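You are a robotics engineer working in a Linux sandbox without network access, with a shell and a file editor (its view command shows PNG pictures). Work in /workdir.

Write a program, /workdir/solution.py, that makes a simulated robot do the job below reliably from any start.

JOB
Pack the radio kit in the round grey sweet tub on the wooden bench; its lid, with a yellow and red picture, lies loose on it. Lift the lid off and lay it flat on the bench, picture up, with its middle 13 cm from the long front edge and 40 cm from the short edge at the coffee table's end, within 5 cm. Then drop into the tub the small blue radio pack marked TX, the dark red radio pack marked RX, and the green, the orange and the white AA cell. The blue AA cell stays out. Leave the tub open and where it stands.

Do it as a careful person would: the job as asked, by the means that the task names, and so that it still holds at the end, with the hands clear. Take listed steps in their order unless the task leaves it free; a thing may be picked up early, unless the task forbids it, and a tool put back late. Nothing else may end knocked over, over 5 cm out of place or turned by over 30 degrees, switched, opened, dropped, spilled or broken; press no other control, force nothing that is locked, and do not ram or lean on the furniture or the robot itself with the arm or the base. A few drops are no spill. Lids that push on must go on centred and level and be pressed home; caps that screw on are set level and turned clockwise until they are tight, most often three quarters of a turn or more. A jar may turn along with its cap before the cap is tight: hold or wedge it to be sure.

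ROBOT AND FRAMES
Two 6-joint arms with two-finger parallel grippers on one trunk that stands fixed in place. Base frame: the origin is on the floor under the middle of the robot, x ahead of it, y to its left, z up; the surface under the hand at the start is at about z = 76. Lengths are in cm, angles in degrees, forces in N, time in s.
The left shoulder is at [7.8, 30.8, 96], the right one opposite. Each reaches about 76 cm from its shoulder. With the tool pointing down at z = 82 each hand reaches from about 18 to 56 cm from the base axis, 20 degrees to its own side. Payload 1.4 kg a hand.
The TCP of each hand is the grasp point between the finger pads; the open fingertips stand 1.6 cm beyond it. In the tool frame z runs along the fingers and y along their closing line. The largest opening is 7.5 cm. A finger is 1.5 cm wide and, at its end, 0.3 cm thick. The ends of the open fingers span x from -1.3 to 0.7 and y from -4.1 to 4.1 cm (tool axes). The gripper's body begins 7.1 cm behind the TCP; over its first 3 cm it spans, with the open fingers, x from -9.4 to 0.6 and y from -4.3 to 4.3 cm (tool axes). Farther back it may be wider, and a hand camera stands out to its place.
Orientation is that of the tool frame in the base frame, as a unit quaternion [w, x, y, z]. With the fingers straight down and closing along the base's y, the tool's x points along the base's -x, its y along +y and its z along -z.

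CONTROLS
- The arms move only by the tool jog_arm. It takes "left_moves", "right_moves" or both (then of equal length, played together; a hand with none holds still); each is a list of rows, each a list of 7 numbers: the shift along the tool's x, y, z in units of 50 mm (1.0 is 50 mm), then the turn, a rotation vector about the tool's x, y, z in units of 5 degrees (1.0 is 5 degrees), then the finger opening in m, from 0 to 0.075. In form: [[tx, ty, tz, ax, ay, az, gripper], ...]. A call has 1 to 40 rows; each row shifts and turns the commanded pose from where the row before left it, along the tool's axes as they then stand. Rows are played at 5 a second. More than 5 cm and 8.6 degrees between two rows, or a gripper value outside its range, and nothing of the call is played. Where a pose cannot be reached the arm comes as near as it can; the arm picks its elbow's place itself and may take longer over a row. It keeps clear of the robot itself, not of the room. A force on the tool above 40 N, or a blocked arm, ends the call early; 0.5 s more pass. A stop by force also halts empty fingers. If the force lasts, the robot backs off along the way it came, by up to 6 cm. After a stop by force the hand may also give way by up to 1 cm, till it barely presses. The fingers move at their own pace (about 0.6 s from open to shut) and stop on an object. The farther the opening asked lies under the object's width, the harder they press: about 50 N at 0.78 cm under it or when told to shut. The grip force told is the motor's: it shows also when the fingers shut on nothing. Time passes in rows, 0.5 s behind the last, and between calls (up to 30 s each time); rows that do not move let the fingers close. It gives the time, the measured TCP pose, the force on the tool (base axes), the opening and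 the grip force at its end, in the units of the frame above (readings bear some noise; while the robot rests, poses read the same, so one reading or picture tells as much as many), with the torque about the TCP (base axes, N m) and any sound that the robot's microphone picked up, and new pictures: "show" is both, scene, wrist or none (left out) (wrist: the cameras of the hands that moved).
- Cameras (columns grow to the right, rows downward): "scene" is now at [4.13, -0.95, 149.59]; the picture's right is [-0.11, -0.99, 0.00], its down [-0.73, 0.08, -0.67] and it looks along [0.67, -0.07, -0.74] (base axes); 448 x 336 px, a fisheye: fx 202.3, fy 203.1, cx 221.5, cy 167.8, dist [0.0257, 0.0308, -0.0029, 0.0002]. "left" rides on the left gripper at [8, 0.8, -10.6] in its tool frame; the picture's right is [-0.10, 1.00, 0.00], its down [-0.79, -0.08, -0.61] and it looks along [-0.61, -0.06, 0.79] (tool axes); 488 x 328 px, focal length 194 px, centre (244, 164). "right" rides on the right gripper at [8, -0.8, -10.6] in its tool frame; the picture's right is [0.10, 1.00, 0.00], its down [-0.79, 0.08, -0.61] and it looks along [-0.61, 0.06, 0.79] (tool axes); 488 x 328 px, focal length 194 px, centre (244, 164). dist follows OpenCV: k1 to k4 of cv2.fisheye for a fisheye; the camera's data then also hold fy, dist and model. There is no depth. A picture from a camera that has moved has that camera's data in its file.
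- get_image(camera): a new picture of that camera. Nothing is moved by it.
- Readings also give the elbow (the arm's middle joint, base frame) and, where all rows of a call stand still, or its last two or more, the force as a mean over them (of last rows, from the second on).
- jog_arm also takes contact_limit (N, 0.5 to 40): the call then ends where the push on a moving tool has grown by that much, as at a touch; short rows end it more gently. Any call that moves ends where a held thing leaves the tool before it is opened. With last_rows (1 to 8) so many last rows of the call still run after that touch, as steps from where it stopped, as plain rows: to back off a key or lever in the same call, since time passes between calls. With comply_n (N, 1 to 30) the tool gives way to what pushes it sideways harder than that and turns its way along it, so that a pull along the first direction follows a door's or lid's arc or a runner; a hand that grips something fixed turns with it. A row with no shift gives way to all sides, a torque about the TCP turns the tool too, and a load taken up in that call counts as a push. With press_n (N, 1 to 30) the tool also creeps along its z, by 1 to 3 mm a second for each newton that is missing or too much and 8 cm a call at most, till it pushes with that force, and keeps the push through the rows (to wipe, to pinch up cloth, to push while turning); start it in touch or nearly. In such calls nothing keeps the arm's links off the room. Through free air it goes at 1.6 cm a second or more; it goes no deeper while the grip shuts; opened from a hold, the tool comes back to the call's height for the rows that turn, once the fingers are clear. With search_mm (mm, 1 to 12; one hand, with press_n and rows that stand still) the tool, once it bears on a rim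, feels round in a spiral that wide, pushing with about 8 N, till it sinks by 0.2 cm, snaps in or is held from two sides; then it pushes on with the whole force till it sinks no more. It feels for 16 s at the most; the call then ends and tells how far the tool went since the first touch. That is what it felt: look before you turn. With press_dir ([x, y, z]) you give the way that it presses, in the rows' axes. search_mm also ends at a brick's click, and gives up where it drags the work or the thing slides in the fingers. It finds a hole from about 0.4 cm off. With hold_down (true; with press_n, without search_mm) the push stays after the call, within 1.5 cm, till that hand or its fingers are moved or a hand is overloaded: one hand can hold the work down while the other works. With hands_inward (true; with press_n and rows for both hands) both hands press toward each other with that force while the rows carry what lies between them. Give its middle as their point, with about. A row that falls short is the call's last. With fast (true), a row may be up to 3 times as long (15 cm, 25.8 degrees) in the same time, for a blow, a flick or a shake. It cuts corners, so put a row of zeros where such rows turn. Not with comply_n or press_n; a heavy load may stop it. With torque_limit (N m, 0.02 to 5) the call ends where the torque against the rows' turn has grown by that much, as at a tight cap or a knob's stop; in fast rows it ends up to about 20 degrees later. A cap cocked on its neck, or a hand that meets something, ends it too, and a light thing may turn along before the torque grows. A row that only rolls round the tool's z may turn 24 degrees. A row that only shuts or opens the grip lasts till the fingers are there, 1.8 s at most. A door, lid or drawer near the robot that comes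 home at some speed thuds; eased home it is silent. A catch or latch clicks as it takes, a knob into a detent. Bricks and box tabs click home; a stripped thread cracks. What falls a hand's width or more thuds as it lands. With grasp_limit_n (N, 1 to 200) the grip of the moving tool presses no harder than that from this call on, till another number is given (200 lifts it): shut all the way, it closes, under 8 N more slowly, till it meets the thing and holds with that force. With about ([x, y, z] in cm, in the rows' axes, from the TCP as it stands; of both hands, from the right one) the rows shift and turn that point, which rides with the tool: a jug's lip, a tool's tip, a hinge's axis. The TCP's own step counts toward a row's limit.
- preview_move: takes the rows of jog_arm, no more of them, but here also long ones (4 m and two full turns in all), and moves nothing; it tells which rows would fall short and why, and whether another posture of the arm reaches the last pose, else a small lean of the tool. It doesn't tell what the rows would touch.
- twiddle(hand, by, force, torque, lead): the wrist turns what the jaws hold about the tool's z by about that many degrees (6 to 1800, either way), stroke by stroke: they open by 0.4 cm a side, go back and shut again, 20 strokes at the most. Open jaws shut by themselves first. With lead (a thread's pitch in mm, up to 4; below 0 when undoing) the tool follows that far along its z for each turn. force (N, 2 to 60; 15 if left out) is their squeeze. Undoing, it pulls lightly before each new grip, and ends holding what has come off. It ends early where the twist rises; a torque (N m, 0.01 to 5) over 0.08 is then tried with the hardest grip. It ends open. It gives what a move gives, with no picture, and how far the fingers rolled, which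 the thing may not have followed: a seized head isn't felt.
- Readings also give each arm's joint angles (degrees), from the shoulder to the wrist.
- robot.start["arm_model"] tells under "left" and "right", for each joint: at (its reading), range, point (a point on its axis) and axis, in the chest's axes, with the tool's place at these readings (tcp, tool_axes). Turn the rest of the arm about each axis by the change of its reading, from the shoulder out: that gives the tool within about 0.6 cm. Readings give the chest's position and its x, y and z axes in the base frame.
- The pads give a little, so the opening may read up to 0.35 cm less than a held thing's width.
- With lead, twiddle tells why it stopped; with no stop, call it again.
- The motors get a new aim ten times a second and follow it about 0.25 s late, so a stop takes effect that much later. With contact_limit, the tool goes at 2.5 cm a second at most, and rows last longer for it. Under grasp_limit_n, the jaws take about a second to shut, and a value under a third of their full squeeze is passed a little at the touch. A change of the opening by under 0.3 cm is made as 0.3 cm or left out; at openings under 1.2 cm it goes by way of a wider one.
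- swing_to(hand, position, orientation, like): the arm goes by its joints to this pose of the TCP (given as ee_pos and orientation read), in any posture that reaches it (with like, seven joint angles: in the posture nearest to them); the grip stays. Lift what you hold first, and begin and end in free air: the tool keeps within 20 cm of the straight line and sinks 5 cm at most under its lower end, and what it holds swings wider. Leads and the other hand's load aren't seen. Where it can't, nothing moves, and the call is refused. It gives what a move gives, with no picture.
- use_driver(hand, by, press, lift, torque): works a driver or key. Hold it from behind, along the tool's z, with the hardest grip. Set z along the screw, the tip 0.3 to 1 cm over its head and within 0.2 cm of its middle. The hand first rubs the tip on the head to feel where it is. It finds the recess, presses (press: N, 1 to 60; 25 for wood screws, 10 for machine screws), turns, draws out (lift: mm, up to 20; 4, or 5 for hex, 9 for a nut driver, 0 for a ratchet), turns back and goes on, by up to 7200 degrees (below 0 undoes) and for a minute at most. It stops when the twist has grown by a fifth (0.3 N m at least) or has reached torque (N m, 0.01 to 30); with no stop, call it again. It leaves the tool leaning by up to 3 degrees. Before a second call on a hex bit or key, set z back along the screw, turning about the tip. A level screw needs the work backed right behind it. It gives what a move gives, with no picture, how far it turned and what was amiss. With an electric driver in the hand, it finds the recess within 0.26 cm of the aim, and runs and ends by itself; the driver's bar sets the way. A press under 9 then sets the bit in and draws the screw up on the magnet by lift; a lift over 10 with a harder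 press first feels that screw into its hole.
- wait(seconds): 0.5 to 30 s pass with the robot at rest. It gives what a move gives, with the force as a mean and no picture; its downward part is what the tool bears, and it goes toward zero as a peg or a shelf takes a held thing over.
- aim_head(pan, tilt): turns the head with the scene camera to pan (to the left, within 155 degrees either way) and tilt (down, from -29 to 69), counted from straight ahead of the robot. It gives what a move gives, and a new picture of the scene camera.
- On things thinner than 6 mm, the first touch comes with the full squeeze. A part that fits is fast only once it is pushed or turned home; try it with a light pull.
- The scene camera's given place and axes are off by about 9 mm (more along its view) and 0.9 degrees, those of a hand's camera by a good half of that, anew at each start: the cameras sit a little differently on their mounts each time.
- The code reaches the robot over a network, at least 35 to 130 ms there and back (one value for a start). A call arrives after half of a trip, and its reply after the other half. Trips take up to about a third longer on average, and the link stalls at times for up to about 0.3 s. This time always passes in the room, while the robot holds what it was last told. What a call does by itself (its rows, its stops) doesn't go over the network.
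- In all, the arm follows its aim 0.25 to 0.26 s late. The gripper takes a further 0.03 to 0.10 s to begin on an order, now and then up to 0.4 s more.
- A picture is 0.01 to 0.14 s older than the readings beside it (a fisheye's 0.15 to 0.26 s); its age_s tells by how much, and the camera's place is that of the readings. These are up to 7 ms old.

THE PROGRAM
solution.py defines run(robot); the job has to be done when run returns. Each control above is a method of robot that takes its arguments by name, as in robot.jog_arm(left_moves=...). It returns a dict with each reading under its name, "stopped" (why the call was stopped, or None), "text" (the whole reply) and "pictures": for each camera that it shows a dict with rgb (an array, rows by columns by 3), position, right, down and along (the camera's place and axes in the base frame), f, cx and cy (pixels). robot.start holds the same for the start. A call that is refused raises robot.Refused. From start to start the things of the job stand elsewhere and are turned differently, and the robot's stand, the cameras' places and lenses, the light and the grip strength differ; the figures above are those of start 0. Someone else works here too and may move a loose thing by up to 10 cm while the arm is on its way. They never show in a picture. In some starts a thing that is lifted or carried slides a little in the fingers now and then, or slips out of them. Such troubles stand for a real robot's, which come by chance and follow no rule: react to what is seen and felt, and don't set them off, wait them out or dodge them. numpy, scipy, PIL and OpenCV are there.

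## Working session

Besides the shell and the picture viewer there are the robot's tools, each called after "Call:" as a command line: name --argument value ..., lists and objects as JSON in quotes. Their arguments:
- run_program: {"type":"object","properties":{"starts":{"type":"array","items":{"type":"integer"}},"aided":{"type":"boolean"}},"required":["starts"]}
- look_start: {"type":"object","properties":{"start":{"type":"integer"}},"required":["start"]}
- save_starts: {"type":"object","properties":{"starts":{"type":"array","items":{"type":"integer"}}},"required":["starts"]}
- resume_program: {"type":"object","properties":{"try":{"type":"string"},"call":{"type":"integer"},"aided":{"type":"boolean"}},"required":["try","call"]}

Start 0 reads:
t: 0.0
left_ee_pos: [28.67, 42.54, 99.93]
left_orientation: [-0.002, -0.002, 1.0, 0.007]
left_ft_force: [0.2, 0.3, 0.0]
left_ft_torque: [0.01, 0.0, 0.0]
left_gripper_width: 7.5
left_gripper_force: 0.0
left_joint angles: [-24.5, 5.7, 0.0, 94.2, 80.0, 90.8, -24.2]
left_elbow: [10.2, 31.9, 122.3]
right_ee_pos: [31.83, -23.26, 100.19]
right_orientation: [0.002, 0.001, 1.0, 0.004]
right_ft_force: [0.7, -0.6, 0.1]
right_ft_torque: [0.0, -0.02, 0.0]
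right_gripper_width: 7.5
right_gripper_force: 0.1
right_joint angles: [12.3, 8.1, 0.0, 90.9, 80.7, 89.6, 12.4]
right_elbow: [11.59, -28.8, 122.11]
chest position: [-0.02, -0.0, 96.0]
chest axes: [[1.0, -0.0002, 0.0], [0.0002, 1.0, 0.0], [0.0, 0.0, 1.0]]
head pan, tilt: [-6.2, 47.6]
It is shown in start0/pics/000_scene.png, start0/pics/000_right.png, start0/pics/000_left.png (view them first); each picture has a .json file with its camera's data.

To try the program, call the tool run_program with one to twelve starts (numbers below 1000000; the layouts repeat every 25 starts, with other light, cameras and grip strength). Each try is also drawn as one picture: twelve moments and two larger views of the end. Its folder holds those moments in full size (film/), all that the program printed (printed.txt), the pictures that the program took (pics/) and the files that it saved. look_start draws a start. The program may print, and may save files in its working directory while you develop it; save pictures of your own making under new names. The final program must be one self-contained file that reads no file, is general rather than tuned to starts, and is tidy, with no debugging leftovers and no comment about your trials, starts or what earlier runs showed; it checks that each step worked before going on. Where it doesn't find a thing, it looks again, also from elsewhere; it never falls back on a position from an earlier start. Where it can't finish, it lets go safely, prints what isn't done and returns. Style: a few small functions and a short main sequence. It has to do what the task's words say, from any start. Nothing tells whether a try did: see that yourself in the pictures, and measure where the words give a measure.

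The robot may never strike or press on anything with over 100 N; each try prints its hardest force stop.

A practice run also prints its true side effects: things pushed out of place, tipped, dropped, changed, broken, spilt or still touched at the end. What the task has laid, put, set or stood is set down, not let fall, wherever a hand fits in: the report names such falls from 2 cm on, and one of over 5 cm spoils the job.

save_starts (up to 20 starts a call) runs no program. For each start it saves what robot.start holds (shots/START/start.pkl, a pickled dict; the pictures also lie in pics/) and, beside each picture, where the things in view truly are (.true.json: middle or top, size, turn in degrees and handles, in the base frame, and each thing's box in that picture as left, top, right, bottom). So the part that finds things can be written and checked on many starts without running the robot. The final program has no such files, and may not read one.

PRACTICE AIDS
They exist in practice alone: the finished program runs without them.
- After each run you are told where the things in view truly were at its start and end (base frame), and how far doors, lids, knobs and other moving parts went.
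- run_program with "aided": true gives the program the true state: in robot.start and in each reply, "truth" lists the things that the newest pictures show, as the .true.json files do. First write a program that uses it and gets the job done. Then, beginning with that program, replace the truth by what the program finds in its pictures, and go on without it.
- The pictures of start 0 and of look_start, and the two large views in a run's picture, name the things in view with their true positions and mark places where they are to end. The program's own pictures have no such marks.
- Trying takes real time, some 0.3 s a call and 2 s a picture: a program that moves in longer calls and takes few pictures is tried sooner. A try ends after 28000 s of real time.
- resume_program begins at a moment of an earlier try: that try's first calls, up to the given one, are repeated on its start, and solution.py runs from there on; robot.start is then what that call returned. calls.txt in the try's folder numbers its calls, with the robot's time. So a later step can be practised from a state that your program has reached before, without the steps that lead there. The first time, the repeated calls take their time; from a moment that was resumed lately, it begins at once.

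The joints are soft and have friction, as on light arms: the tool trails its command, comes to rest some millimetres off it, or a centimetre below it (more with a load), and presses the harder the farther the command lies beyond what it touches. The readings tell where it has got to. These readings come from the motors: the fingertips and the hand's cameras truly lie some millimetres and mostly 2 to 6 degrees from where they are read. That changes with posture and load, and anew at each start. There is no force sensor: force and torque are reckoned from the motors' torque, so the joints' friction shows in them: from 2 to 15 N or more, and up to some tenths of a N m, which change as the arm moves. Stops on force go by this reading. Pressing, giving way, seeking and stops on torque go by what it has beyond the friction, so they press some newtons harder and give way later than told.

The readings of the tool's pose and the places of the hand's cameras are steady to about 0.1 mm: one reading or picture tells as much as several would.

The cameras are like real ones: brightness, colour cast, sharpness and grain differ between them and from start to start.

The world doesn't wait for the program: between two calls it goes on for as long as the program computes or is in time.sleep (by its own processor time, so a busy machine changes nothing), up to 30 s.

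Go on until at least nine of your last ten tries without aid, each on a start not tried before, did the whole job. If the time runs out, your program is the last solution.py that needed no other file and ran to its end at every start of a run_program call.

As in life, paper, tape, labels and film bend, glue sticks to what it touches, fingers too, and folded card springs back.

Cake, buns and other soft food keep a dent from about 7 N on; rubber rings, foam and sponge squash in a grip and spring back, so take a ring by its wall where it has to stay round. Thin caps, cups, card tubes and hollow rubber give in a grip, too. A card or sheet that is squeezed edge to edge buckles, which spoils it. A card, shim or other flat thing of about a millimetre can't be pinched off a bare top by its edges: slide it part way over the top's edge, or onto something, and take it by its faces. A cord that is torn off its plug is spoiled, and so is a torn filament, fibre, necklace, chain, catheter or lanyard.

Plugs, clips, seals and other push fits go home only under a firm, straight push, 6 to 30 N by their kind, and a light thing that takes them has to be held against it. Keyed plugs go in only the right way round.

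```bash
cd /workdir; ls -laR . | head -50; cat start0/pics/*.json; nproc; free -g; python3 -V; pip list 2>/dev/null
```

```text
.:
total 16
drwxr-xr-x  4 agent agent 4096 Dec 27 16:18 .
drwxr-xr-x 22 root  root  4096 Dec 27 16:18 ..
drwxr-xr-x  2 agent agent 4096 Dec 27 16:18 pics
drwxr-xr-x  3 agent agent 4096 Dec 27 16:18 start0

./pics:
total 8
drwxr-xr-x 2 agent agent 4096 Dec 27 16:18 .
drwxr-xr-x 4 agent agent 4096 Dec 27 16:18 ..

./start0:
total 12
drwxr-xr-x 3 agent agent 4096 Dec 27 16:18 .
drwxr-xr-x 4 agent agent 4096 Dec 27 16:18 ..
drwxr-xr-x 2 agent agent 4096 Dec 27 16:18 pics

./start0/pics:
total 704
drwxr-xr-x 2 agent agent   4096 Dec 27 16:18 .
drwxr-xr-x 3 agent agent   4096 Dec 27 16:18 ..
-rw-r--r-- 1 agent agent    196 Jan  1  1970 000_left.json
-rw-r--r-- 1 agent agent 241832 Jan  1  1970 000_left.png
-rw-r--r-- 1 agent agent    196 Jan  1  1970 000_right.json
-rw-r--r-- 1 agent agent 231993 Jan  1  1970 000_right.png
-rw-r--r-- 1 agent agent    271 Jan  1  1970 000_scene.json
-rw-r--r-- 1 agent agent 218814 Jan  1  1970 000_scene.png
{"position": [20.72, 43.12, 110.6], "right": [0.0942, 0.9955, 0.0114], "down": [0.7895, -0.0817, 0.6083], "along": [0.6065, -0.0484, -0.7936], "f": 193.7, "cx": 244.0, "cy": 164.0, "age_s": 0.038}{"position": [23.99, -24.24, 110.85], "right": [-0.0945, 0.9955, 0.0068], "down": [0.785, 0.0703, 0.6155], "along": [0.6122, 0.0635, -0.7882], "f": 193.7, "cx": 244.0, "cy": 164.0, "age_s": 0.021}{"position": [4.13, -0.95, 149.59], "right": [-0.1081, -0.9941, 0.0], "down": [-0.734, 0.0798, -0.6745], "along": [0.6705, -0.0729, -0.7383], "f": 202.3, "cx": 221.5, "cy": 167.8, "fy": 203.1, "dist": [0.0257, 0.0308, -0.0029, 0.0002], "model": "fisheye", "age_s": 0.204}2
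               total        used        free      shared  buff/cache   available
Mem:               3           0           3           0           0           3
Swap:              0           0           0
Python 3.13.15
```

View /workdir/start0/pics/000_scene.png

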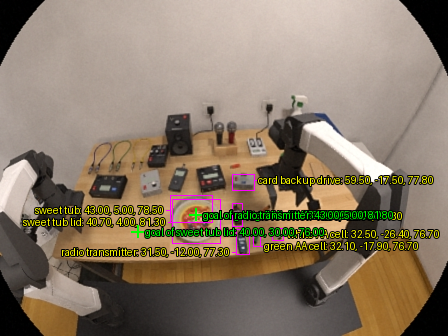

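View /workdir/start0/pics/000_right.png

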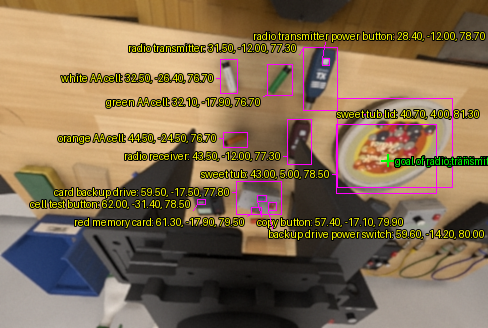

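View /workdir/start0/pics/000_left.png

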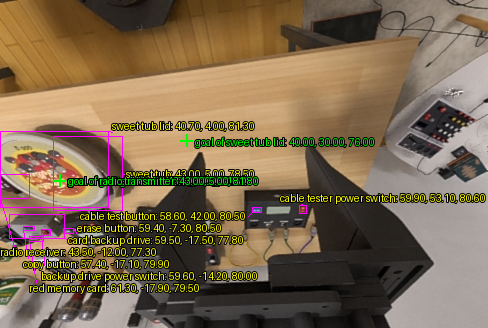

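Call:
save_starts --starts '[0,1,2,3,4,5,6,7,8,9,10,11,12,13,14,15,16,17,18,19]'

```text
shots/0: start.pkl, pics/000_scene.true.json, pics/000_right.true.json, pics/000_left.true.json
shots/1: start.pkl, pics/000_scene.true.json, pics/000_right.true.json, pics/000_left.true.json
shots/2: start.pkl, pics/000_scene.true.json, pics/000_right.true.json, pics/000_left.true.json
shots/3: start.pkl, pics/000_scene.true.json, pics/000_right.true.json, pics/000_left.true.json
shots/4: start.pkl, pics/000_scene.true.json, pics/000_right.true.json, pics/000_left.true.json
shots/5: start.pkl, pics/000_scene.true.json, pics/000_right.true.json, pics/000_left.true.json
shots/6: start.pkl, pics/000_scene.true.json, pics/000_right.true.json, pics/000_left.true.json
shots/7: start.pkl, pics/000_scene.true.json, pics/000_right.true.json, pics/000_left.true.json
shots/8: start.pkl, pics/000_scene.true.json, pics/000_right.true.json, pics/000_left.true.json
shots/9: start.pkl, pics/000_scene.true.json, pics/000_right.true.json, pics/000_left.true.json
shots/10: start.pkl, pics/000_scene.true.json, pics/000_right.true.json, pics/000_left.true.json
shots/11: start.pkl, pics/000_scene.true.json, pics/000_right.true.json, pics/000_left.true.json
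shots/12: start.pkl, pics/000_scene.true.json, pics/000_right.true.json, pics/000_left.true.json
shots/13: start.pkl, pics/000_scene.true.json, pics/000_right.true.json, pics/000_left.true.json
shots/14: start.pkl, pics/000_scene.true.json, pics/000_right.true.json, pics/000_left.true.json
shots/15: start.pkl, pics/000_scene.true.json, pics/000_right.true.json, pics/000_left.true.json
shots/16: start.pkl, pics/000_scene.true.json, pics/000_right.true.json, pics/000_left.true.json
shots/17: start.pkl, pics/000_scene.true.json, pics/000_right.true.json, pics/000_left.true.json
shots/18: start.pkl, pics/000_scene.true.json, pics/000_right.true.json, pics/000_left.true.json
shots/19: start.pkl, pics/000_scene.true.json, pics/000_right.true.json, pics/000_left.true.json
```

Call:
look_start --start 1

```text
t: 0.0
left_ee_pos: [28.58, 42.15, 99.89]
left_orientation: [-0.006, 0.0, 1.0, 0.002]
left_ft_force: [0.6, 0.2, 0.4]
left_ft_torque: [0.02, 0.04, -0.01]
left_gripper_width: 7.49
left_gripper_force: 0.1
left_joint angles: [-24.0, 5.7, 0.0, 94.4, 80.4, 90.4, -24.0]
left_elbow: [10.21, 31.9, 122.3]
right_ee_pos: [28.58, -17.25, 100.16]
right_orientation: [0.001, 0.001, 1.0, 0.004]
right_ft_force: [0.4, -0.8, 0.7]
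right_ft_torque: [0.03, -0.01, 0.0]
right_gripper_width: 7.49
right_gripper_force: 0.1
right_joint angles: [25.1, 5.5, 0.0, 93.8, 80.3, 89.6, 25.2]
right_elbow: [10.1, -28.09, 122.3]
chest position: [-0.01, -0.02, 96.03]
chest axes: [[1.0, -0.0002, 0.0], [0.0002, 1.0, 0.0], [0.0, 0.0, 1.0]]
head pan, tilt: [14.2, 68.8]
pictures: runs/002_start1/pics/000_scene.png, runs/002_start1/pics/000_right.png, runs/002_start1/pics/000_left.png
```

```bash
cd /workdir; ls -R shots/0 runs; cat shots/0/pics/000_scene.true.json; echo; python3 -c "
import pickle
s=pickle.load(open('shots/0/start.pkl','rb'))
for k,v in s.items():
    if k=='pictures':
        for c,p in v.items(): print(c,{a:(b if a!='rgb' else b.shape) for a,b in p.items()})
    else: print(k,repr(v))
"
```

```text
runs:
002_start1

runs/002_start1:
pics

runs/002_start1/pics:
000_left.json
000_left.png
000_right.json
000_right.png
000_scene.json
000_scene.png

shots/0:
pics
start.pkl

shots/0/pics:
000_left.json
000_left.png
000_left.true.json
000_right.json
000_right.png
000_right.true.json
000_scene.json
000_scene.png
000_scene.true.json
{"time_s": 0.0, "things": [{"name": "sweet tub lid", "centre": [40.7, 4.0, 81.3], "size": [18.4, 18.4, 0.5], "yaw": -90.0, "tilt": 0, "foot_top_z": [81.0, 81.5], "box": [172, 199, 220, 243]}, {"name": "green AA cell", "centre": [32.1, -17.9, 76.7], "size": [1.4, 5.0, 1.4], "yaw": 62.0, "tilt": 0, "foot_top_z": [76.0, 77.3], "box": [253, 232, 260, 246]}, {"name": "sweet tub", "centre": [43.0, 5.0, 78.5], "size": [17.6, 17.2, 5.0], "yaw": -90.0, "tilt": 0, "foot_top_z": [76.0, 81.0], "box": [170, 195, 212, 222]}, {"name": "orange AA cell", "centre": [44.5, -24.5, 76.7], "size": [1.4, 5.0, 1.4], "yaw": -150.0, "tilt": 0, "foot_top_z": [76.0, 77.3]}, {"name": "white AA cell", "centre":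 [32.5, -26.4, 76.7], "size": [1.4, 5.0, 1.4], "yaw": 111.0, "tilt": 0, "foot_top_z": [76.0, 77.3], "box": [272, 228, 283, 240]}, {"name": "radio receiver", "centre": [43.5, -12.0, 77.3], "size": [3.3, 2.7, 9.4], "yaw": -90.0, "tilt": 90, "foot_top_z": [76.0, 78.7], "box": [232, 203, 242, 226]}, {"name": "radio transmitter", "centre": [31.5, -12.0, 77.3], "size": [3.3, 2.7, 9.4], "yaw": -90.0, "tilt": 90, "foot_top_z": [76.0, 78.7], "box": [236, 229, 249, 254]}, {"name": "radio transmitter power button", "centre": [28.4, -12.0, 78.7], "handles": [[28.4, -12.0, 78.9]], "moves": "slides", "axis": [0.0, 0.0, -1.0], "now": -0.0, "shut_open": [0.0, 0.2]}, {"name": "copy button", "centre": [57.4, -17.1, 79.9], "handles": [[57.4, -17.1, 80.0]], "moves": "slides", "axis": [0.0, 0.0, -1.0], "now": -0.0, "shut_open": [0.0, 0.2]}, {"name": "backup drive power switch", "centre": [59.6, -14.2, 80.0], "handles": [[60.1, -14.3, 80.3]], "moves": "turns", "axis": [0.19, 0.98, 0.0], "pivot": [59.6, -14.2, 79.6], "now": -12.0, "shut_open": [-12.0, 12.0]}, {"name": "cable test button", "centre": [58.6, 42.0, 80.5], "handles": [[58.6, 42.0, 80.6]], "moves": "slides", "axis": [0.0, 0.0, -1.0], "now": -0.0, "shut_open": [0.0, 0.2]}, {"name": "card backup drive", "centre": [59.5, -17.5, 77.8], "size": [9.4, 6.2, 3.6], "yaw": -101.0, "tilt": 0, "foot_top_z": [76.0, 79.6], "box": [232, 174, 254, 190]}, {"name": "red memory card", "centre": [61.3, -17.9, 79.5], "size": [2.4, 0.2, 3.2], "yaw": -101.0, "tilt": 0, "foot_top_z": [77.9, 81.1]}, {"name": "erase button", "centre": [59.4, -7.3, 80.5], "handles": [[59.4, -7.3, 80.6]], "moves": "slides", "axis": [0.0, 0.0, -1.0], "now": -0.0, "shut_open": [0.0, 0.2]}, {"name": "cell test button", "centre": [62.0, -31.4, 78.5], "handles": [[62.0, -31.4, 78.6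]], "moves": "slides", "axis": [0.0, 0.0, -1.0], "now": -0.0, "shut_open": [0.0, 0.2]}, {"name": "cable tester power switch", "centre": [59.9, 53.1, 80.6], "handles": [[60.4, 53.1, 80.9]], "moves": "turns", "axis": [0.12, 0.99, 0.0], "pivot": [59.9, 53.1, 80.2], "now": -12.0, "shut_open": [-12.0, 12.0]}]}
stopped None
text 't: 0.0\nleft_ee_pos: [28.67, 42.54, 99.93]\nleft_orientation: [-0.002, -0.002, 1.0, 0.007]\nleft_ft_force: [0.2, 0.3, 0.0]\nleft_ft_torque: [0.01, 0.0, 0.0]\nleft_gripper_width: 7.5\nleft_gripper_force: 0.0\nleft_joint angles: [-24.5, 5.7, 0.0, 94.2, 80.0, 90.8, -24.2]\nleft_elbow: [10.2, 31.9, 122.3]\nright_ee_pos: [31.83, -23.26, 100.19]\nright_orientation: [0.002, 0.001, 1.0, 0.004]\nright_ft_force: [0.7, -0.6, 0.1]\nright_ft_torque: [0.0, -0.02, 0.0]\nright_gripper_width: 7.5\nright_gripper_force: 0.1\nright_joint angles: [12.3, 8.1, 0.0, 90.9, 80.7, 89.6, 12.4]\nright_elbow: [11.59, -28.8, 122.11]\nchest position: [-0.02, -0.0, 96.0]\nchest axes: [[1.0, -0.0002, 0.0], [0.0002, 1.0, 0.0], [0.0, 0.0, 1.0]]\nhead pan, tilt: [-6.2, 47.6]'
t 0.0
left_ee_pos [28.67, 42.54, 99.93]
left_orientation [-0.002, -0.002, 1.0, 0.007]
left_ft_force [0.2, 0.3, 0.0]
left_ft_torque [0.01, 0.0, 0.0]
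left_gripper_width 7.5
left_gripper_force 0.0
left_joint angles [-24.5, 5.7, 0.0, 94.2, 80.0, 90.8, -24.2]
left_elbow [10.2, 31.9, 122.3]
right_ee_pos [31.83, -23.26, 100.19]
right_orientation [0.002, 0.001, 1.0, 0.004]
right_ft_force [0.7, -0.6, 0.1]
right_ft_torque [0.0, -0.02, 0.0]
right_gripper_width 7.5
right_gripper_force 0.1
right_joint angles [12.3, 8.1, 0.0, 90.9, 80.7, 89.6, 12.4]
right_elbow [11.59, -28.8, 122.11]
chest position [-0.02, -0.0, 96.0]
chest axes [[1.0, -0.0002, 0.0], [0.0002, 1.0, 0.0], [0.0, 0.0, 1.0]]
head pan, tilt [-6.2, 47.6]
scene {'position': array([  4.13,  -0.95, 149.59]), 'right': array([-0.1081, -0.9941,  0.    ]), 'down': array([-0.734 ,  0.0798, -0.6745]), 'along': array([ 0.6705, -0.0729, -0.7383]), 'f': 202.3, 'cx': 221.5, 'cy': 167.8, 'fy': 203.1, 'dist': array([ 0.0257,  0.0308, -0.0029,  0.0002]), 'model': 'fisheye', 'age_s': 0.204, 'rgb': (336, 448, 3)}
right {'position': array([ 23.99, -24.24, 110.85]), 'right': array([-0.0945,  0.9955,  0.0068]), 'down': array([0.785 , 0.0703, 0.6155]), 'along': array([ 0.6122,  0.0635, -0.7882]), 'f': 193.7, 'cx': 244.0, 'cy': 164.0, 'age_s': 0.021, 'rgb': (328, 488, 3)}
left {'position': array([ 20.72,  43.12, 110.6 ]), 'right': array([0.0942, 0.9955, 0.0114]), 'down': array([ 0.7895, -0.0817,  0.6083]), 'along': array([ 0.6065, -0.0484, -0.7936]), 'f': 193.7, 'cx': 244.0, 'cy': 164.0, 'age_s': 0.038, 'rgb': (328, 488, 3)}
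arm_model {'left': {'at': [-24.47, 5.67, 0.0, 94.23, 79.96, 90.77, -24.25], 'range': [[-148.0, 173.0], [-88.0, 118.0], [0.0, 0.0], [2.0, 175.0], [-88.0, 88.0], [2.0, 178.0], [-118.0, 118.0]], 'point': [[6.0, 30.0, -4.09], [7.82, 30.83, 0.0], [7.82, 30.83, 0.0], [10.2, 31.91, 26.27], [33.1, 42.33, 27.97], [36.71, 43.98, 20.58], [33.11, 42.39, 17.04]], 'axis': [[0.0, 0.0, -1.0], [-0.4142, 0.9102, 0.0], [0.0, 0.0, 0.0], [-0.4142, 0.9102, 0.0], [-0.4142, 0.9102, 0.0], [0.9102, 0.4142, 0.0024], [0.0033, -0.0132, 0.9999]], 'slides': [False, False, False, False, False, False, False], 'tcp': [28.66, 42.54, 3.95], 'tool_axes': [[-1.0, -0.0039, 0.0033], [-0.0039, 0.9999, 0.0132], [-0.0033, 0.0132, -0.9999]]}, 'right': {'at': [12.29, 8.12, 0.0, 90.85, 80.72, 89.57, 12.42], 'range': [[-148.0, 173.0], [-88.0, 118.0], [0.0, 0.0], [2.0, 175.0], [-88.0, 88.0], [2.0, 178.0], [-118.0, 118.0]], 'point': [[6.0, -30.0, -4.09], [7.95, -29.57, 0.0], [7.95, -29.57, 0.0], [11.6, -28.78, 26.14], [36.16, -23.43, 28.24], [40.06, -22.58, 20.86], [36.21, -23.39, 17.31]], 'axis': [[0.0, 0.0, 1.0], [-0.2129, 0.9771, 0.0], [0.0, 0.0, 0.0], [-0.2129, 0.9771, 0.0], [-0.2129, 0.9771, 0.0], [-0.9771, -0.2129, -0.0055], [0.0038, 0.0085, -1.0]], 'slides': [False, False, False, False, False, False, False], 'tcp': [31.86, -23.27, 4.2], 'tool_axes': [[-1.0, 0.0023, -0.0037], [0.0023, 1.0, 0.0085], [0.0038, 0.0085, -1.0]]}}
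```

View /workdir/runs/002_start1/pics/000_scene.png

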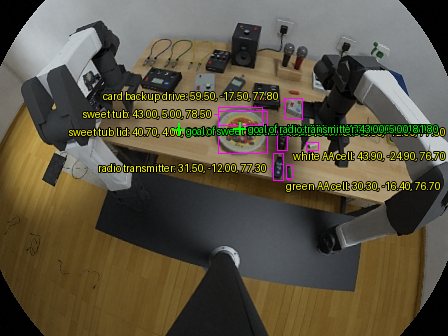

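```bash
cd /workdir; cat > show_truth.py <<'E'
import json,glob,pickle
for i in range(20):
    T={}
    for c in ['scene','left','right']:
        for t in json.load(open(f'shots/{i}/pics/000_{c}.true.json'))['things']:
            T[t['name']]=t
    s=pickle.load(open(f'shots/{i}/start.pkl','rb'))
    print(i,s['head pan, tilt'],s['left_ee_pos'],s['right_ee_pos'])
    for n in sorted(T):
        if any(k in n for k in ['tub','AA','radio']): print('    ',n,T[n]['centre'],T[n].get('size'),T[n].get('yaw'),T[n].get('tilt'))
E
python3 show_truth.py
python3 - <<'E'
from PIL import Image
for c,(w,h) in dict(scene=(448,336),right=(488,328),left=(488,328)).items():
    M=Image.new('RGB',(w*4,h*3))
    for i in range(12):
        M.paste(Image.open(f'/workdir/shots/{i}/pics/000_{c}.png'),((i%4)*w,(i//4)*h))
    M.save(f'/workdir/pics/m_{c}.png')
E
```

```text
0 [-6.2, 47.6] [28.67, 42.54, 99.93] [31.83, -23.26, 100.19]
     green AA cell [32.1, -17.9, 76.7] [1.4, 5.0, 1.4] 62.0 0
     orange AA cell [44.5, -24.5, 76.7] [1.4, 5.0, 1.4] -150.0 0
     radio receiver [43.5, -12.0, 77.3] [3.3, 2.7, 9.4] -90.0 90
     radio transmitter [31.5, -12.0, 77.3] [3.3, 2.7, 9.4] -90.0 90
     radio transmitter power button [28.4, -12.0, 78.7] None None None
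     sweet tub [43.0, 5.0, 78.5] [17.6, 17.2, 5.0] -90.0 0
     sweet tub lid [40.7, 4.0, 81.3] [18.4, 18.4, 0.5] -90.0 0
     white AA cell [32.5, -26.4, 76.7] [1.4, 5.0, 1.4] 111.0 0
1 [14.2, 68.8] [28.58, 42.15, 99.89] [28.58, -17.25, 100.16]
     green AA cell [30.3, -16.4, 76.7] [1.4, 5.0, 1.4] -76.0 0
     radio receiver [43.5, -12.0, 77.3] [3.3, 2.7, 9.4] -90.0 90
     radio transmitter [31.5, -12.0, 77.3] [3.3, 2.7, 9.4] -90.0 90
     radio transmitter power button [28.4, -12.0, 78.7] None None None
     sweet tub [43.0, 5.0, 78.5] [17.6, 17.2, 5.0] -90.0 0
     sweet tub lid [40.7, 4.0, 81.3] [18.4, 18.4, 0.5] -90.0 0
     white AA cell [43.9, -24.9, 76.7] [1.4, 5.0, 1.4] 34.0 0
2 [11.4, 68.8] [29.09, 42.11, 99.94] [27.86, -18.31, 102.8]
     green AA cell [37.8, -23.3, 76.7] [1.4, 5.0, 1.4] -129.0 0
     orange AA cell [51.2, -31.1, 76.7] [1.4, 5.0, 1.4] -92.0 0
     radio receiver [48.5, -12.0, 77.3] [3.3, 2.7, 9.4] -90.0 90
     radio transmitter [36.5, -12.0, 77.3] [3.3, 2.7, 9.4] -90.0 90
     sweet tub [48.0, 5.0, 78.5] [17.6, 17.2, 5.0] -90.0 0
     sweet tub lid [45.7, 4.0, 81.3] [18.4, 18.4, 0.5] -90.0 0
     white AA cell [36.6, -30.2, 76.7] [1.4, 5.0, 1.4] -176.0 0
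3 [-15.4, 68.8] [29.57, 40.81, 100.0] [28.16, -17.91, 100.13]
     green AA cell [43.2, -36.1, 76.7] [1.4, 5.0, 1.4] -16.0 0
     orange AA cell [55.3, -28.8, 76.7] [1.4, 5.0, 1.4] -64.0 0
     radio receiver [48.5, -17.0, 77.3] [3.3, 2.7, 9.4] -90.0 90
     radio transmitter [36.5, -17.0, 77.3] [3.3, 2.7, 9.4] -90.0 90
     sweet tub [48.0, 0.0, 78.5] [17.6, 17.2, 5.0] -90.0 0
     sweet tub lid [45.7, -1.0, 81.3] [18.4, 18.4, 0.5] -90.0 0
     white AA cell [55.9, -19.8, 76.7] [1.4, 5.0, 1.4] 17.0 0
4 [-7.4, 49.2] [29.28, 41.83, 99.99] [32.31, -22.59, 100.18]
     green AA cell [40.5, -31.6, 76.7] [1.4, 5.0, 1.4] 40.0 0
     orange AA cell [40.0, -23.2, 76.7] [1.4, 5.0, 1.4] 155.0 0
     radio receiver [48.5, -12.0, 77.3] [3.3, 2.7, 9.4] -90.0 90
     radio transmitter [36.5, -12.0, 77.3] [3.3, 2.7, 9.4] -90.0 90
     sweet tub [48.0, 5.0, 78.5] [17.6, 17.2, 5.0] -90.0 0
     sweet tub lid [45.7, 4.0, 81.3] [18.4, 18.4, 0.5] -90.0 0
     white AA cell [51.2, -34.9, 76.7] [1.4, 5.0, 1.4] -3.0 0
5 [-18.4, 68.8] [29.65, 40.59, 99.89] [29.94, -25.65, 100.16]
     green AA cell [28.9, -32.8, 76.7] [1.4, 5.0, 1.4] 15.0 0
     orange AA cell [45.1, -32.8, 76.7] [1.4, 5.0, 1.4] -142.0 0
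     radio receiver [43.5, -12.0, 77.3] [3.3, 2.7, 9.4] -90.0 90
     radio transmitter [31.5, -12.0, 77.3] [3.3, 2.7, 9.4] -90.0 90
     radio transmitter power button [28.4, -12.0, 78.7] None None None
     sweet tub [43.0, 5.0, 78.5] [17.6, 17.2, 5.0] -90.0 0
     sweet tub lid [40.7, 4.0, 81.3] [18.4, 18.4, 0.5] -90.0 0
     white AA cell [36.5, -30.1, 76.7] [1.4, 5.0, 1.4] -21.0 0
6 [25.2, 59.2] [28.72, 42.75, 99.95] [31.24, -24.02, 100.18]
     green AA cell [42.7, -20.4, 76.7] [1.4, 5.0, 1.4] -27.0 0
     orange AA cell [57.0, -28.6, 76.7] [1.4, 5.0, 1.4] 77.0 0
     radio receiver [48.5, -12.0, 77.3] [3.3, 2.7, 9.4] -90.0 90
     radio transmitter [36.5, -12.0, 77.3] [3.3, 2.7, 9.4] -90.0 90
     sweet tub [48.0, 5.0, 78.5] [17.6, 17.2, 5.0] -90.0 0
     sweet tub lid [45.7, 4.0, 81.3] [18.4, 18.4, 0.5] -90.0 0
     white AA cell [46.5, -27.5, 76.7] [1.4, 5.0, 1.4] -173.0 0
7 [0.7, 68.8] [28.97, 42.03, 100.01] [32.24, -22.66, 100.18]
     green AA cell [28.6, -18.1, 76.7] [1.4, 5.0, 1.4] -37.0 0
     orange AA cell [43.2, -24.9, 76.7] [1.4, 5.0, 1.4] 134.0 0
     radio receiver [43.5, -12.0, 77.3] [3.3, 2.7, 9.4] -90.0 90
     radio transmitter [31.5, -12.0, 77.3] [3.3, 2.7, 9.4] -90.0 90
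     radio transmitter power button [28.4, -12.0, 78.7] None None None
     sweet tub [43.0, 5.0, 78.5] [17.6, 17.2, 5.0] -90.0 0
     sweet tub lid [40.7, 4.0, 81.3] [18.4, 18.4, 0.5] -90.0 0
     white AA cell [37.5, -33.3, 76.7] [1.4, 5.0, 1.4] 106.0 0
8 [12.7, 54.1] [30.24, 39.45, 99.79] [30.78, -24.53, 100.16]
     green AA cell [37.0, -31.4, 76.7] [1.4, 5.0, 1.4] -124.0 0
     orange AA cell [49.3, -32.2, 76.7] [1.4, 5.0, 1.4] 155.0 0
     radio receiver [48.5, -17.0, 77.3] [3.3, 2.7, 9.4] -90.0 90
     radio transmitter [36.5, -17.0, 77.3] [3.3, 2.7, 9.4] -90.0 90
     sweet tub [48.0, 0.0, 78.5] [17.6, 17.2, 5.0] -90.0 0
     sweet tub lid [45.7, -1.0, 81.3] [18.4, 18.4, 0.5] -90.0 0
     white AA cell [44.1, -38.5, 76.7] [1.4, 5.0, 1.4] 66.0 0
9 [-28.4, 68.6] [28.33, 42.99, 99.85] [28.57, -16.99, 100.11]
     orange AA cell [43.0, -23.6, 76.7] [1.4, 5.0, 1.4] 57.0 0
     radio receiver [48.5, -12.0, 77.3] [3.3, 2.7, 9.4] -90.0 90
     radio transmitter [36.5, -12.0, 77.3] [3.3, 2.7, 9.4] -90.0 90
     sweet tub [48.0, 5.0, 78.5] [17.6, 17.2, 5.0] -90.0 0
     sweet tub lid [45.7, 4.0, 81.3] [18.4, 18.4, 0.5] -90.0 0
     white AA cell [34.9, -17.1, 76.7] [1.4, 5.0, 1.4] 75.0 0
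10 [-4.8, 60.9] [30.19, 39.08, 100.06] [33.7, -29.02, 100.21]
     green AA cell [29.6, -25.3, 76.7] [1.4, 5.0, 1.4] 98.0 0
     orange AA cell [50.7, -33.1, 76.7] [1.4, 5.0, 1.4] 98.0 0
     radio receiver [43.5, -17.0, 77.3] [3.3, 2.7, 9.4] -90.0 90
     radio transmitter [31.5, -17.0, 77.3] [3.3, 2.7, 9.4] -90.0 90
     radio transmitter power button [28.4, -17.0, 78.7] None None None
     sweet tub [43.0, 0.0, 78.5] [17.6, 17.2, 5.0] -90.0 0
     sweet tub lid [40.7, -1.0, 81.3] [18.4, 18.4, 0.5] -90.0 0
     white AA cell [31.7, -33.3, 76.7] [1.4, 5.0, 1.4] -114.0 0
11 [14.2, 68.8] [29.08, 41.57, 99.88] [28.6, -16.75, 100.19]
     green AA cell [36.5, -32.7, 76.7] [1.4, 5.0, 1.4] 149.0 0
     radio receiver [48.5, -12.0, 77.3] [3.3, 2.7, 9.4] -90.0 90
     radio transmitter [36.5, -12.0, 77.3] [3.3, 2.7, 9.4] -90.0 90
     sweet tub [48.0, 5.0, 78.5] [17.6, 17.2, 5.0] -90.0 0
     sweet tub lid [45.7, 4.0, 81.3] [18.4, 18.4, 0.5] -90.0 0
     white AA cell [51.6, -29.9, 76.7] [1.4, 5.0, 1.4] -32.0 0
12 [-21.6, 68.8] [29.99, 40.49, 99.87] [32.44, -22.15, 100.17]
     green AA cell [42.8, -22.5, 76.7] [1.4, 5.0, 1.4] 94.0 0
     orange AA cell [47.6, -37.8, 76.7] [1.4, 5.0, 1.4] -18.0 0
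     radio receiver [48.5, -17.0, 77.3] [3.3, 2.7, 9.4] -90.0 90
     radio transmitter [36.5, -17.0, 77.3] [3.3, 2.7, 9.4] -90.0 90
     radio transmitter power button [33.4, -17.0, 78.7] None None None
     sweet tub [48.0, 0.0, 78.5] [17.6, 17.2, 5.0] -90.0 0
     sweet tub lid [45.7, -1.0, 81.3] [18.4, 18.4, 0.5] -90.0 0
     white AA cell [47.0, -28.4, 76.7] [1.4, 5.0, 1.4] -155.0 0
13 [11.3, 40.0] [28.99, 42.19, 99.97] [27.12, -19.32, 102.75]
     green AA cell [37.5, -23.5, 76.7] [1.4, 5.0, 1.4] 39.0 0
     radio receiver [48.5, -12.0, 77.3] [3.3, 2.7, 9.4] -90.0 90
     radio transmitter [36.5, -12.0, 77.3] [3.3, 2.7, 9.4] -90.0 90
     sweet tub [48.0, 5.0, 78.5] [17.6, 17.2, 5.0] -90.0 0
     sweet tub lid [45.7, 4.0, 81.3] [18.4, 18.4, 0.5] -90.0 0
     white AA cell [47.8, -26.9, 76.7] [1.4, 5.0, 1.4] -91.0 0
14 [28.0, 68.7] [28.85, 42.61, 99.94] [22.5, -15.42, 103.44]
     green AA cell [33.8, -25.5, 76.7] [1.4, 5.0, 1.4] 25.0 0
     radio receiver [48.5, -12.0, 77.3] [3.3, 2.7, 9.4] -90.0 90
     radio transmitter [36.5, -12.0, 77.3] [3.3, 2.7, 9.4] -90.0 90
     sweet tub [48.0, 5.0, 78.5] [17.6, 17.2, 5.0] -90.0 0
     sweet tub lid [45.7, 4.0, 81.3] [18.4, 18.4, 0.5] -90.0 0
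     white AA cell [41.2, -21.1, 76.7] [1.4, 5.0, 1.4] 176.0 0
15 [8.8, 66.8] [25.53, 9.25, 102.18] [29.17, -16.02, 100.17]
     green AA cell [34.4, -7.1, 76.7] [1.4, 5.0, 1.4] -98.0 0
     orange AA cell [56.5, -26.4, 76.7] [1.4, 5.0, 1.4] -146.0 0
     radio receiver [48.5, -12.0, 77.3] [3.3, 2.7, 9.4] -90.0 90
     radio transmitter [36.5, -12.0, 77.3] [3.3, 2.7, 9.4] -90.0 90
     sweet tub [48.0, 5.0, 78.5] [17.6, 17.2, 5.0] -90.0 0
     sweet tub lid [45.7, 4.0, 81.3] [18.4, 18.4, 0.5] -90.0 0
     white AA cell [45.7, -26.1, 76.7] [1.4, 5.0, 1.4] -98.0 0
16 [-19.3, 63.9] [28.54, 42.78, 99.88] [29.05, -16.26, 100.12]
     green AA cell [37.5, -20.4, 76.7] [1.4, 5.0, 1.4] -120.0 0
     orange AA cell [44.6, -16.6, 76.7] [1.4, 5.0, 1.4] -103.0 0
     radio receiver [43.5, -12.0, 77.3] [3.3, 2.7, 9.4] -90.0 90
     radio transmitter [31.5, -12.0, 77.3] [3.3, 2.7, 9.4] -90.0 90
     radio transmitter power button [28.4, -12.0, 78.7] None None None
     sweet tub [43.0, 5.0, 78.5] [17.6, 17.2, 5.0] -90.0 0
     sweet tub lid [40.7, 4.0, 81.3] [18.4, 18.4, 0.5] -90.0 0
     white AA cell [32.1, -28.8, 76.7] [1.4, 5.0, 1.4] 14.0 0
17 [4.3, 68.8] [29.2, 41.67, 99.99] [30.59, -24.8, 100.17]
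     green AA cell [36.4, -31.9, 76.7] [1.4, 5.0, 1.4] 47.0 0
     orange AA cell [33.9, -19.5, 76.7] [1.4, 5.0, 1.4] 138.0 0
     radio receiver [43.5, -12.0, 77.3] [3.3, 2.7, 9.4] -90.0 90
     radio transmitter [31.5, -12.0, 77.3] [3.3, 2.7, 9.4] -90.0 90
     radio transmitter power button [28.4, -12.0, 78.7] None None None
     sweet tub [43.0, 5.0, 78.5] [17.6, 17.2, 5.0] -90.0 0
     sweet tub lid [40.7, 4.0, 81.3] [18.4, 18.4, 0.5] -90.0 0
     white AA cell [43.0, -30.4, 76.7] [1.4, 5.0, 1.4] -29.0 0
18 [0.4, 66.4] [29.89, 40.05, 100.07] [30.37, -25.11, 100.16]
     green AA cell [37.4, -25.1, 76.7] [1.4, 5.0, 1.4] 177.0 0
     orange AA cell [49.8, -28.1, 76.7] [1.4, 5.0, 1.4] 110.0 0
     radio receiver [43.5, -17.0, 77.3] [3.3, 2.7, 9.4] -90.0 90
     radio transmitter [31.5, -17.0, 77.3] [3.3, 2.7, 9.4] -90.0 90
     radio transmitter power button [28.4, -17.0, 78.7] None None None
     sweet tub [43.0, 0.0, 78.5] [17.6, 17.2, 5.0] -90.0 0
     sweet tub lid [40.7, -1.0, 81.3] [18.4, 18.4, 0.5] -90.0 0
     white AA cell [52.9, -33.7, 76.7] [1.4, 5.0, 1.4] 1.0 0
19 [5.3, 68.8] [28.54, 42.86, 99.85] [31.44, -23.72, 100.18]
     green AA cell [41.4, -30.6, 76.7] [1.4, 5.0, 1.4] 89.0 0
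     orange AA cell [44.6, -17.8, 76.7] [1.4, 5.0, 1.4] 104.0 0
     radio receiver [43.5, -12.0, 77.3] [3.3, 2.7, 9.4] -90.0 90
     radio transmitter [31.5, -12.0, 77.3] [3.3, 2.7, 9.4] -90.0 90
     radio transmitter power button [28.4, -12.0, 78.7] None None None
     sweet tub [43.0, 5.0, 78.5] [17.6, 17.2, 5.0] -90.0 0
     sweet tub lid [40.7, 4.0, 81.3] [18.4, 18.4, 0.5] -90.0 0
     white AA cell [37.7, -18.3, 76.7] [1.4, 5.0, 1.4] 142.0 0
```

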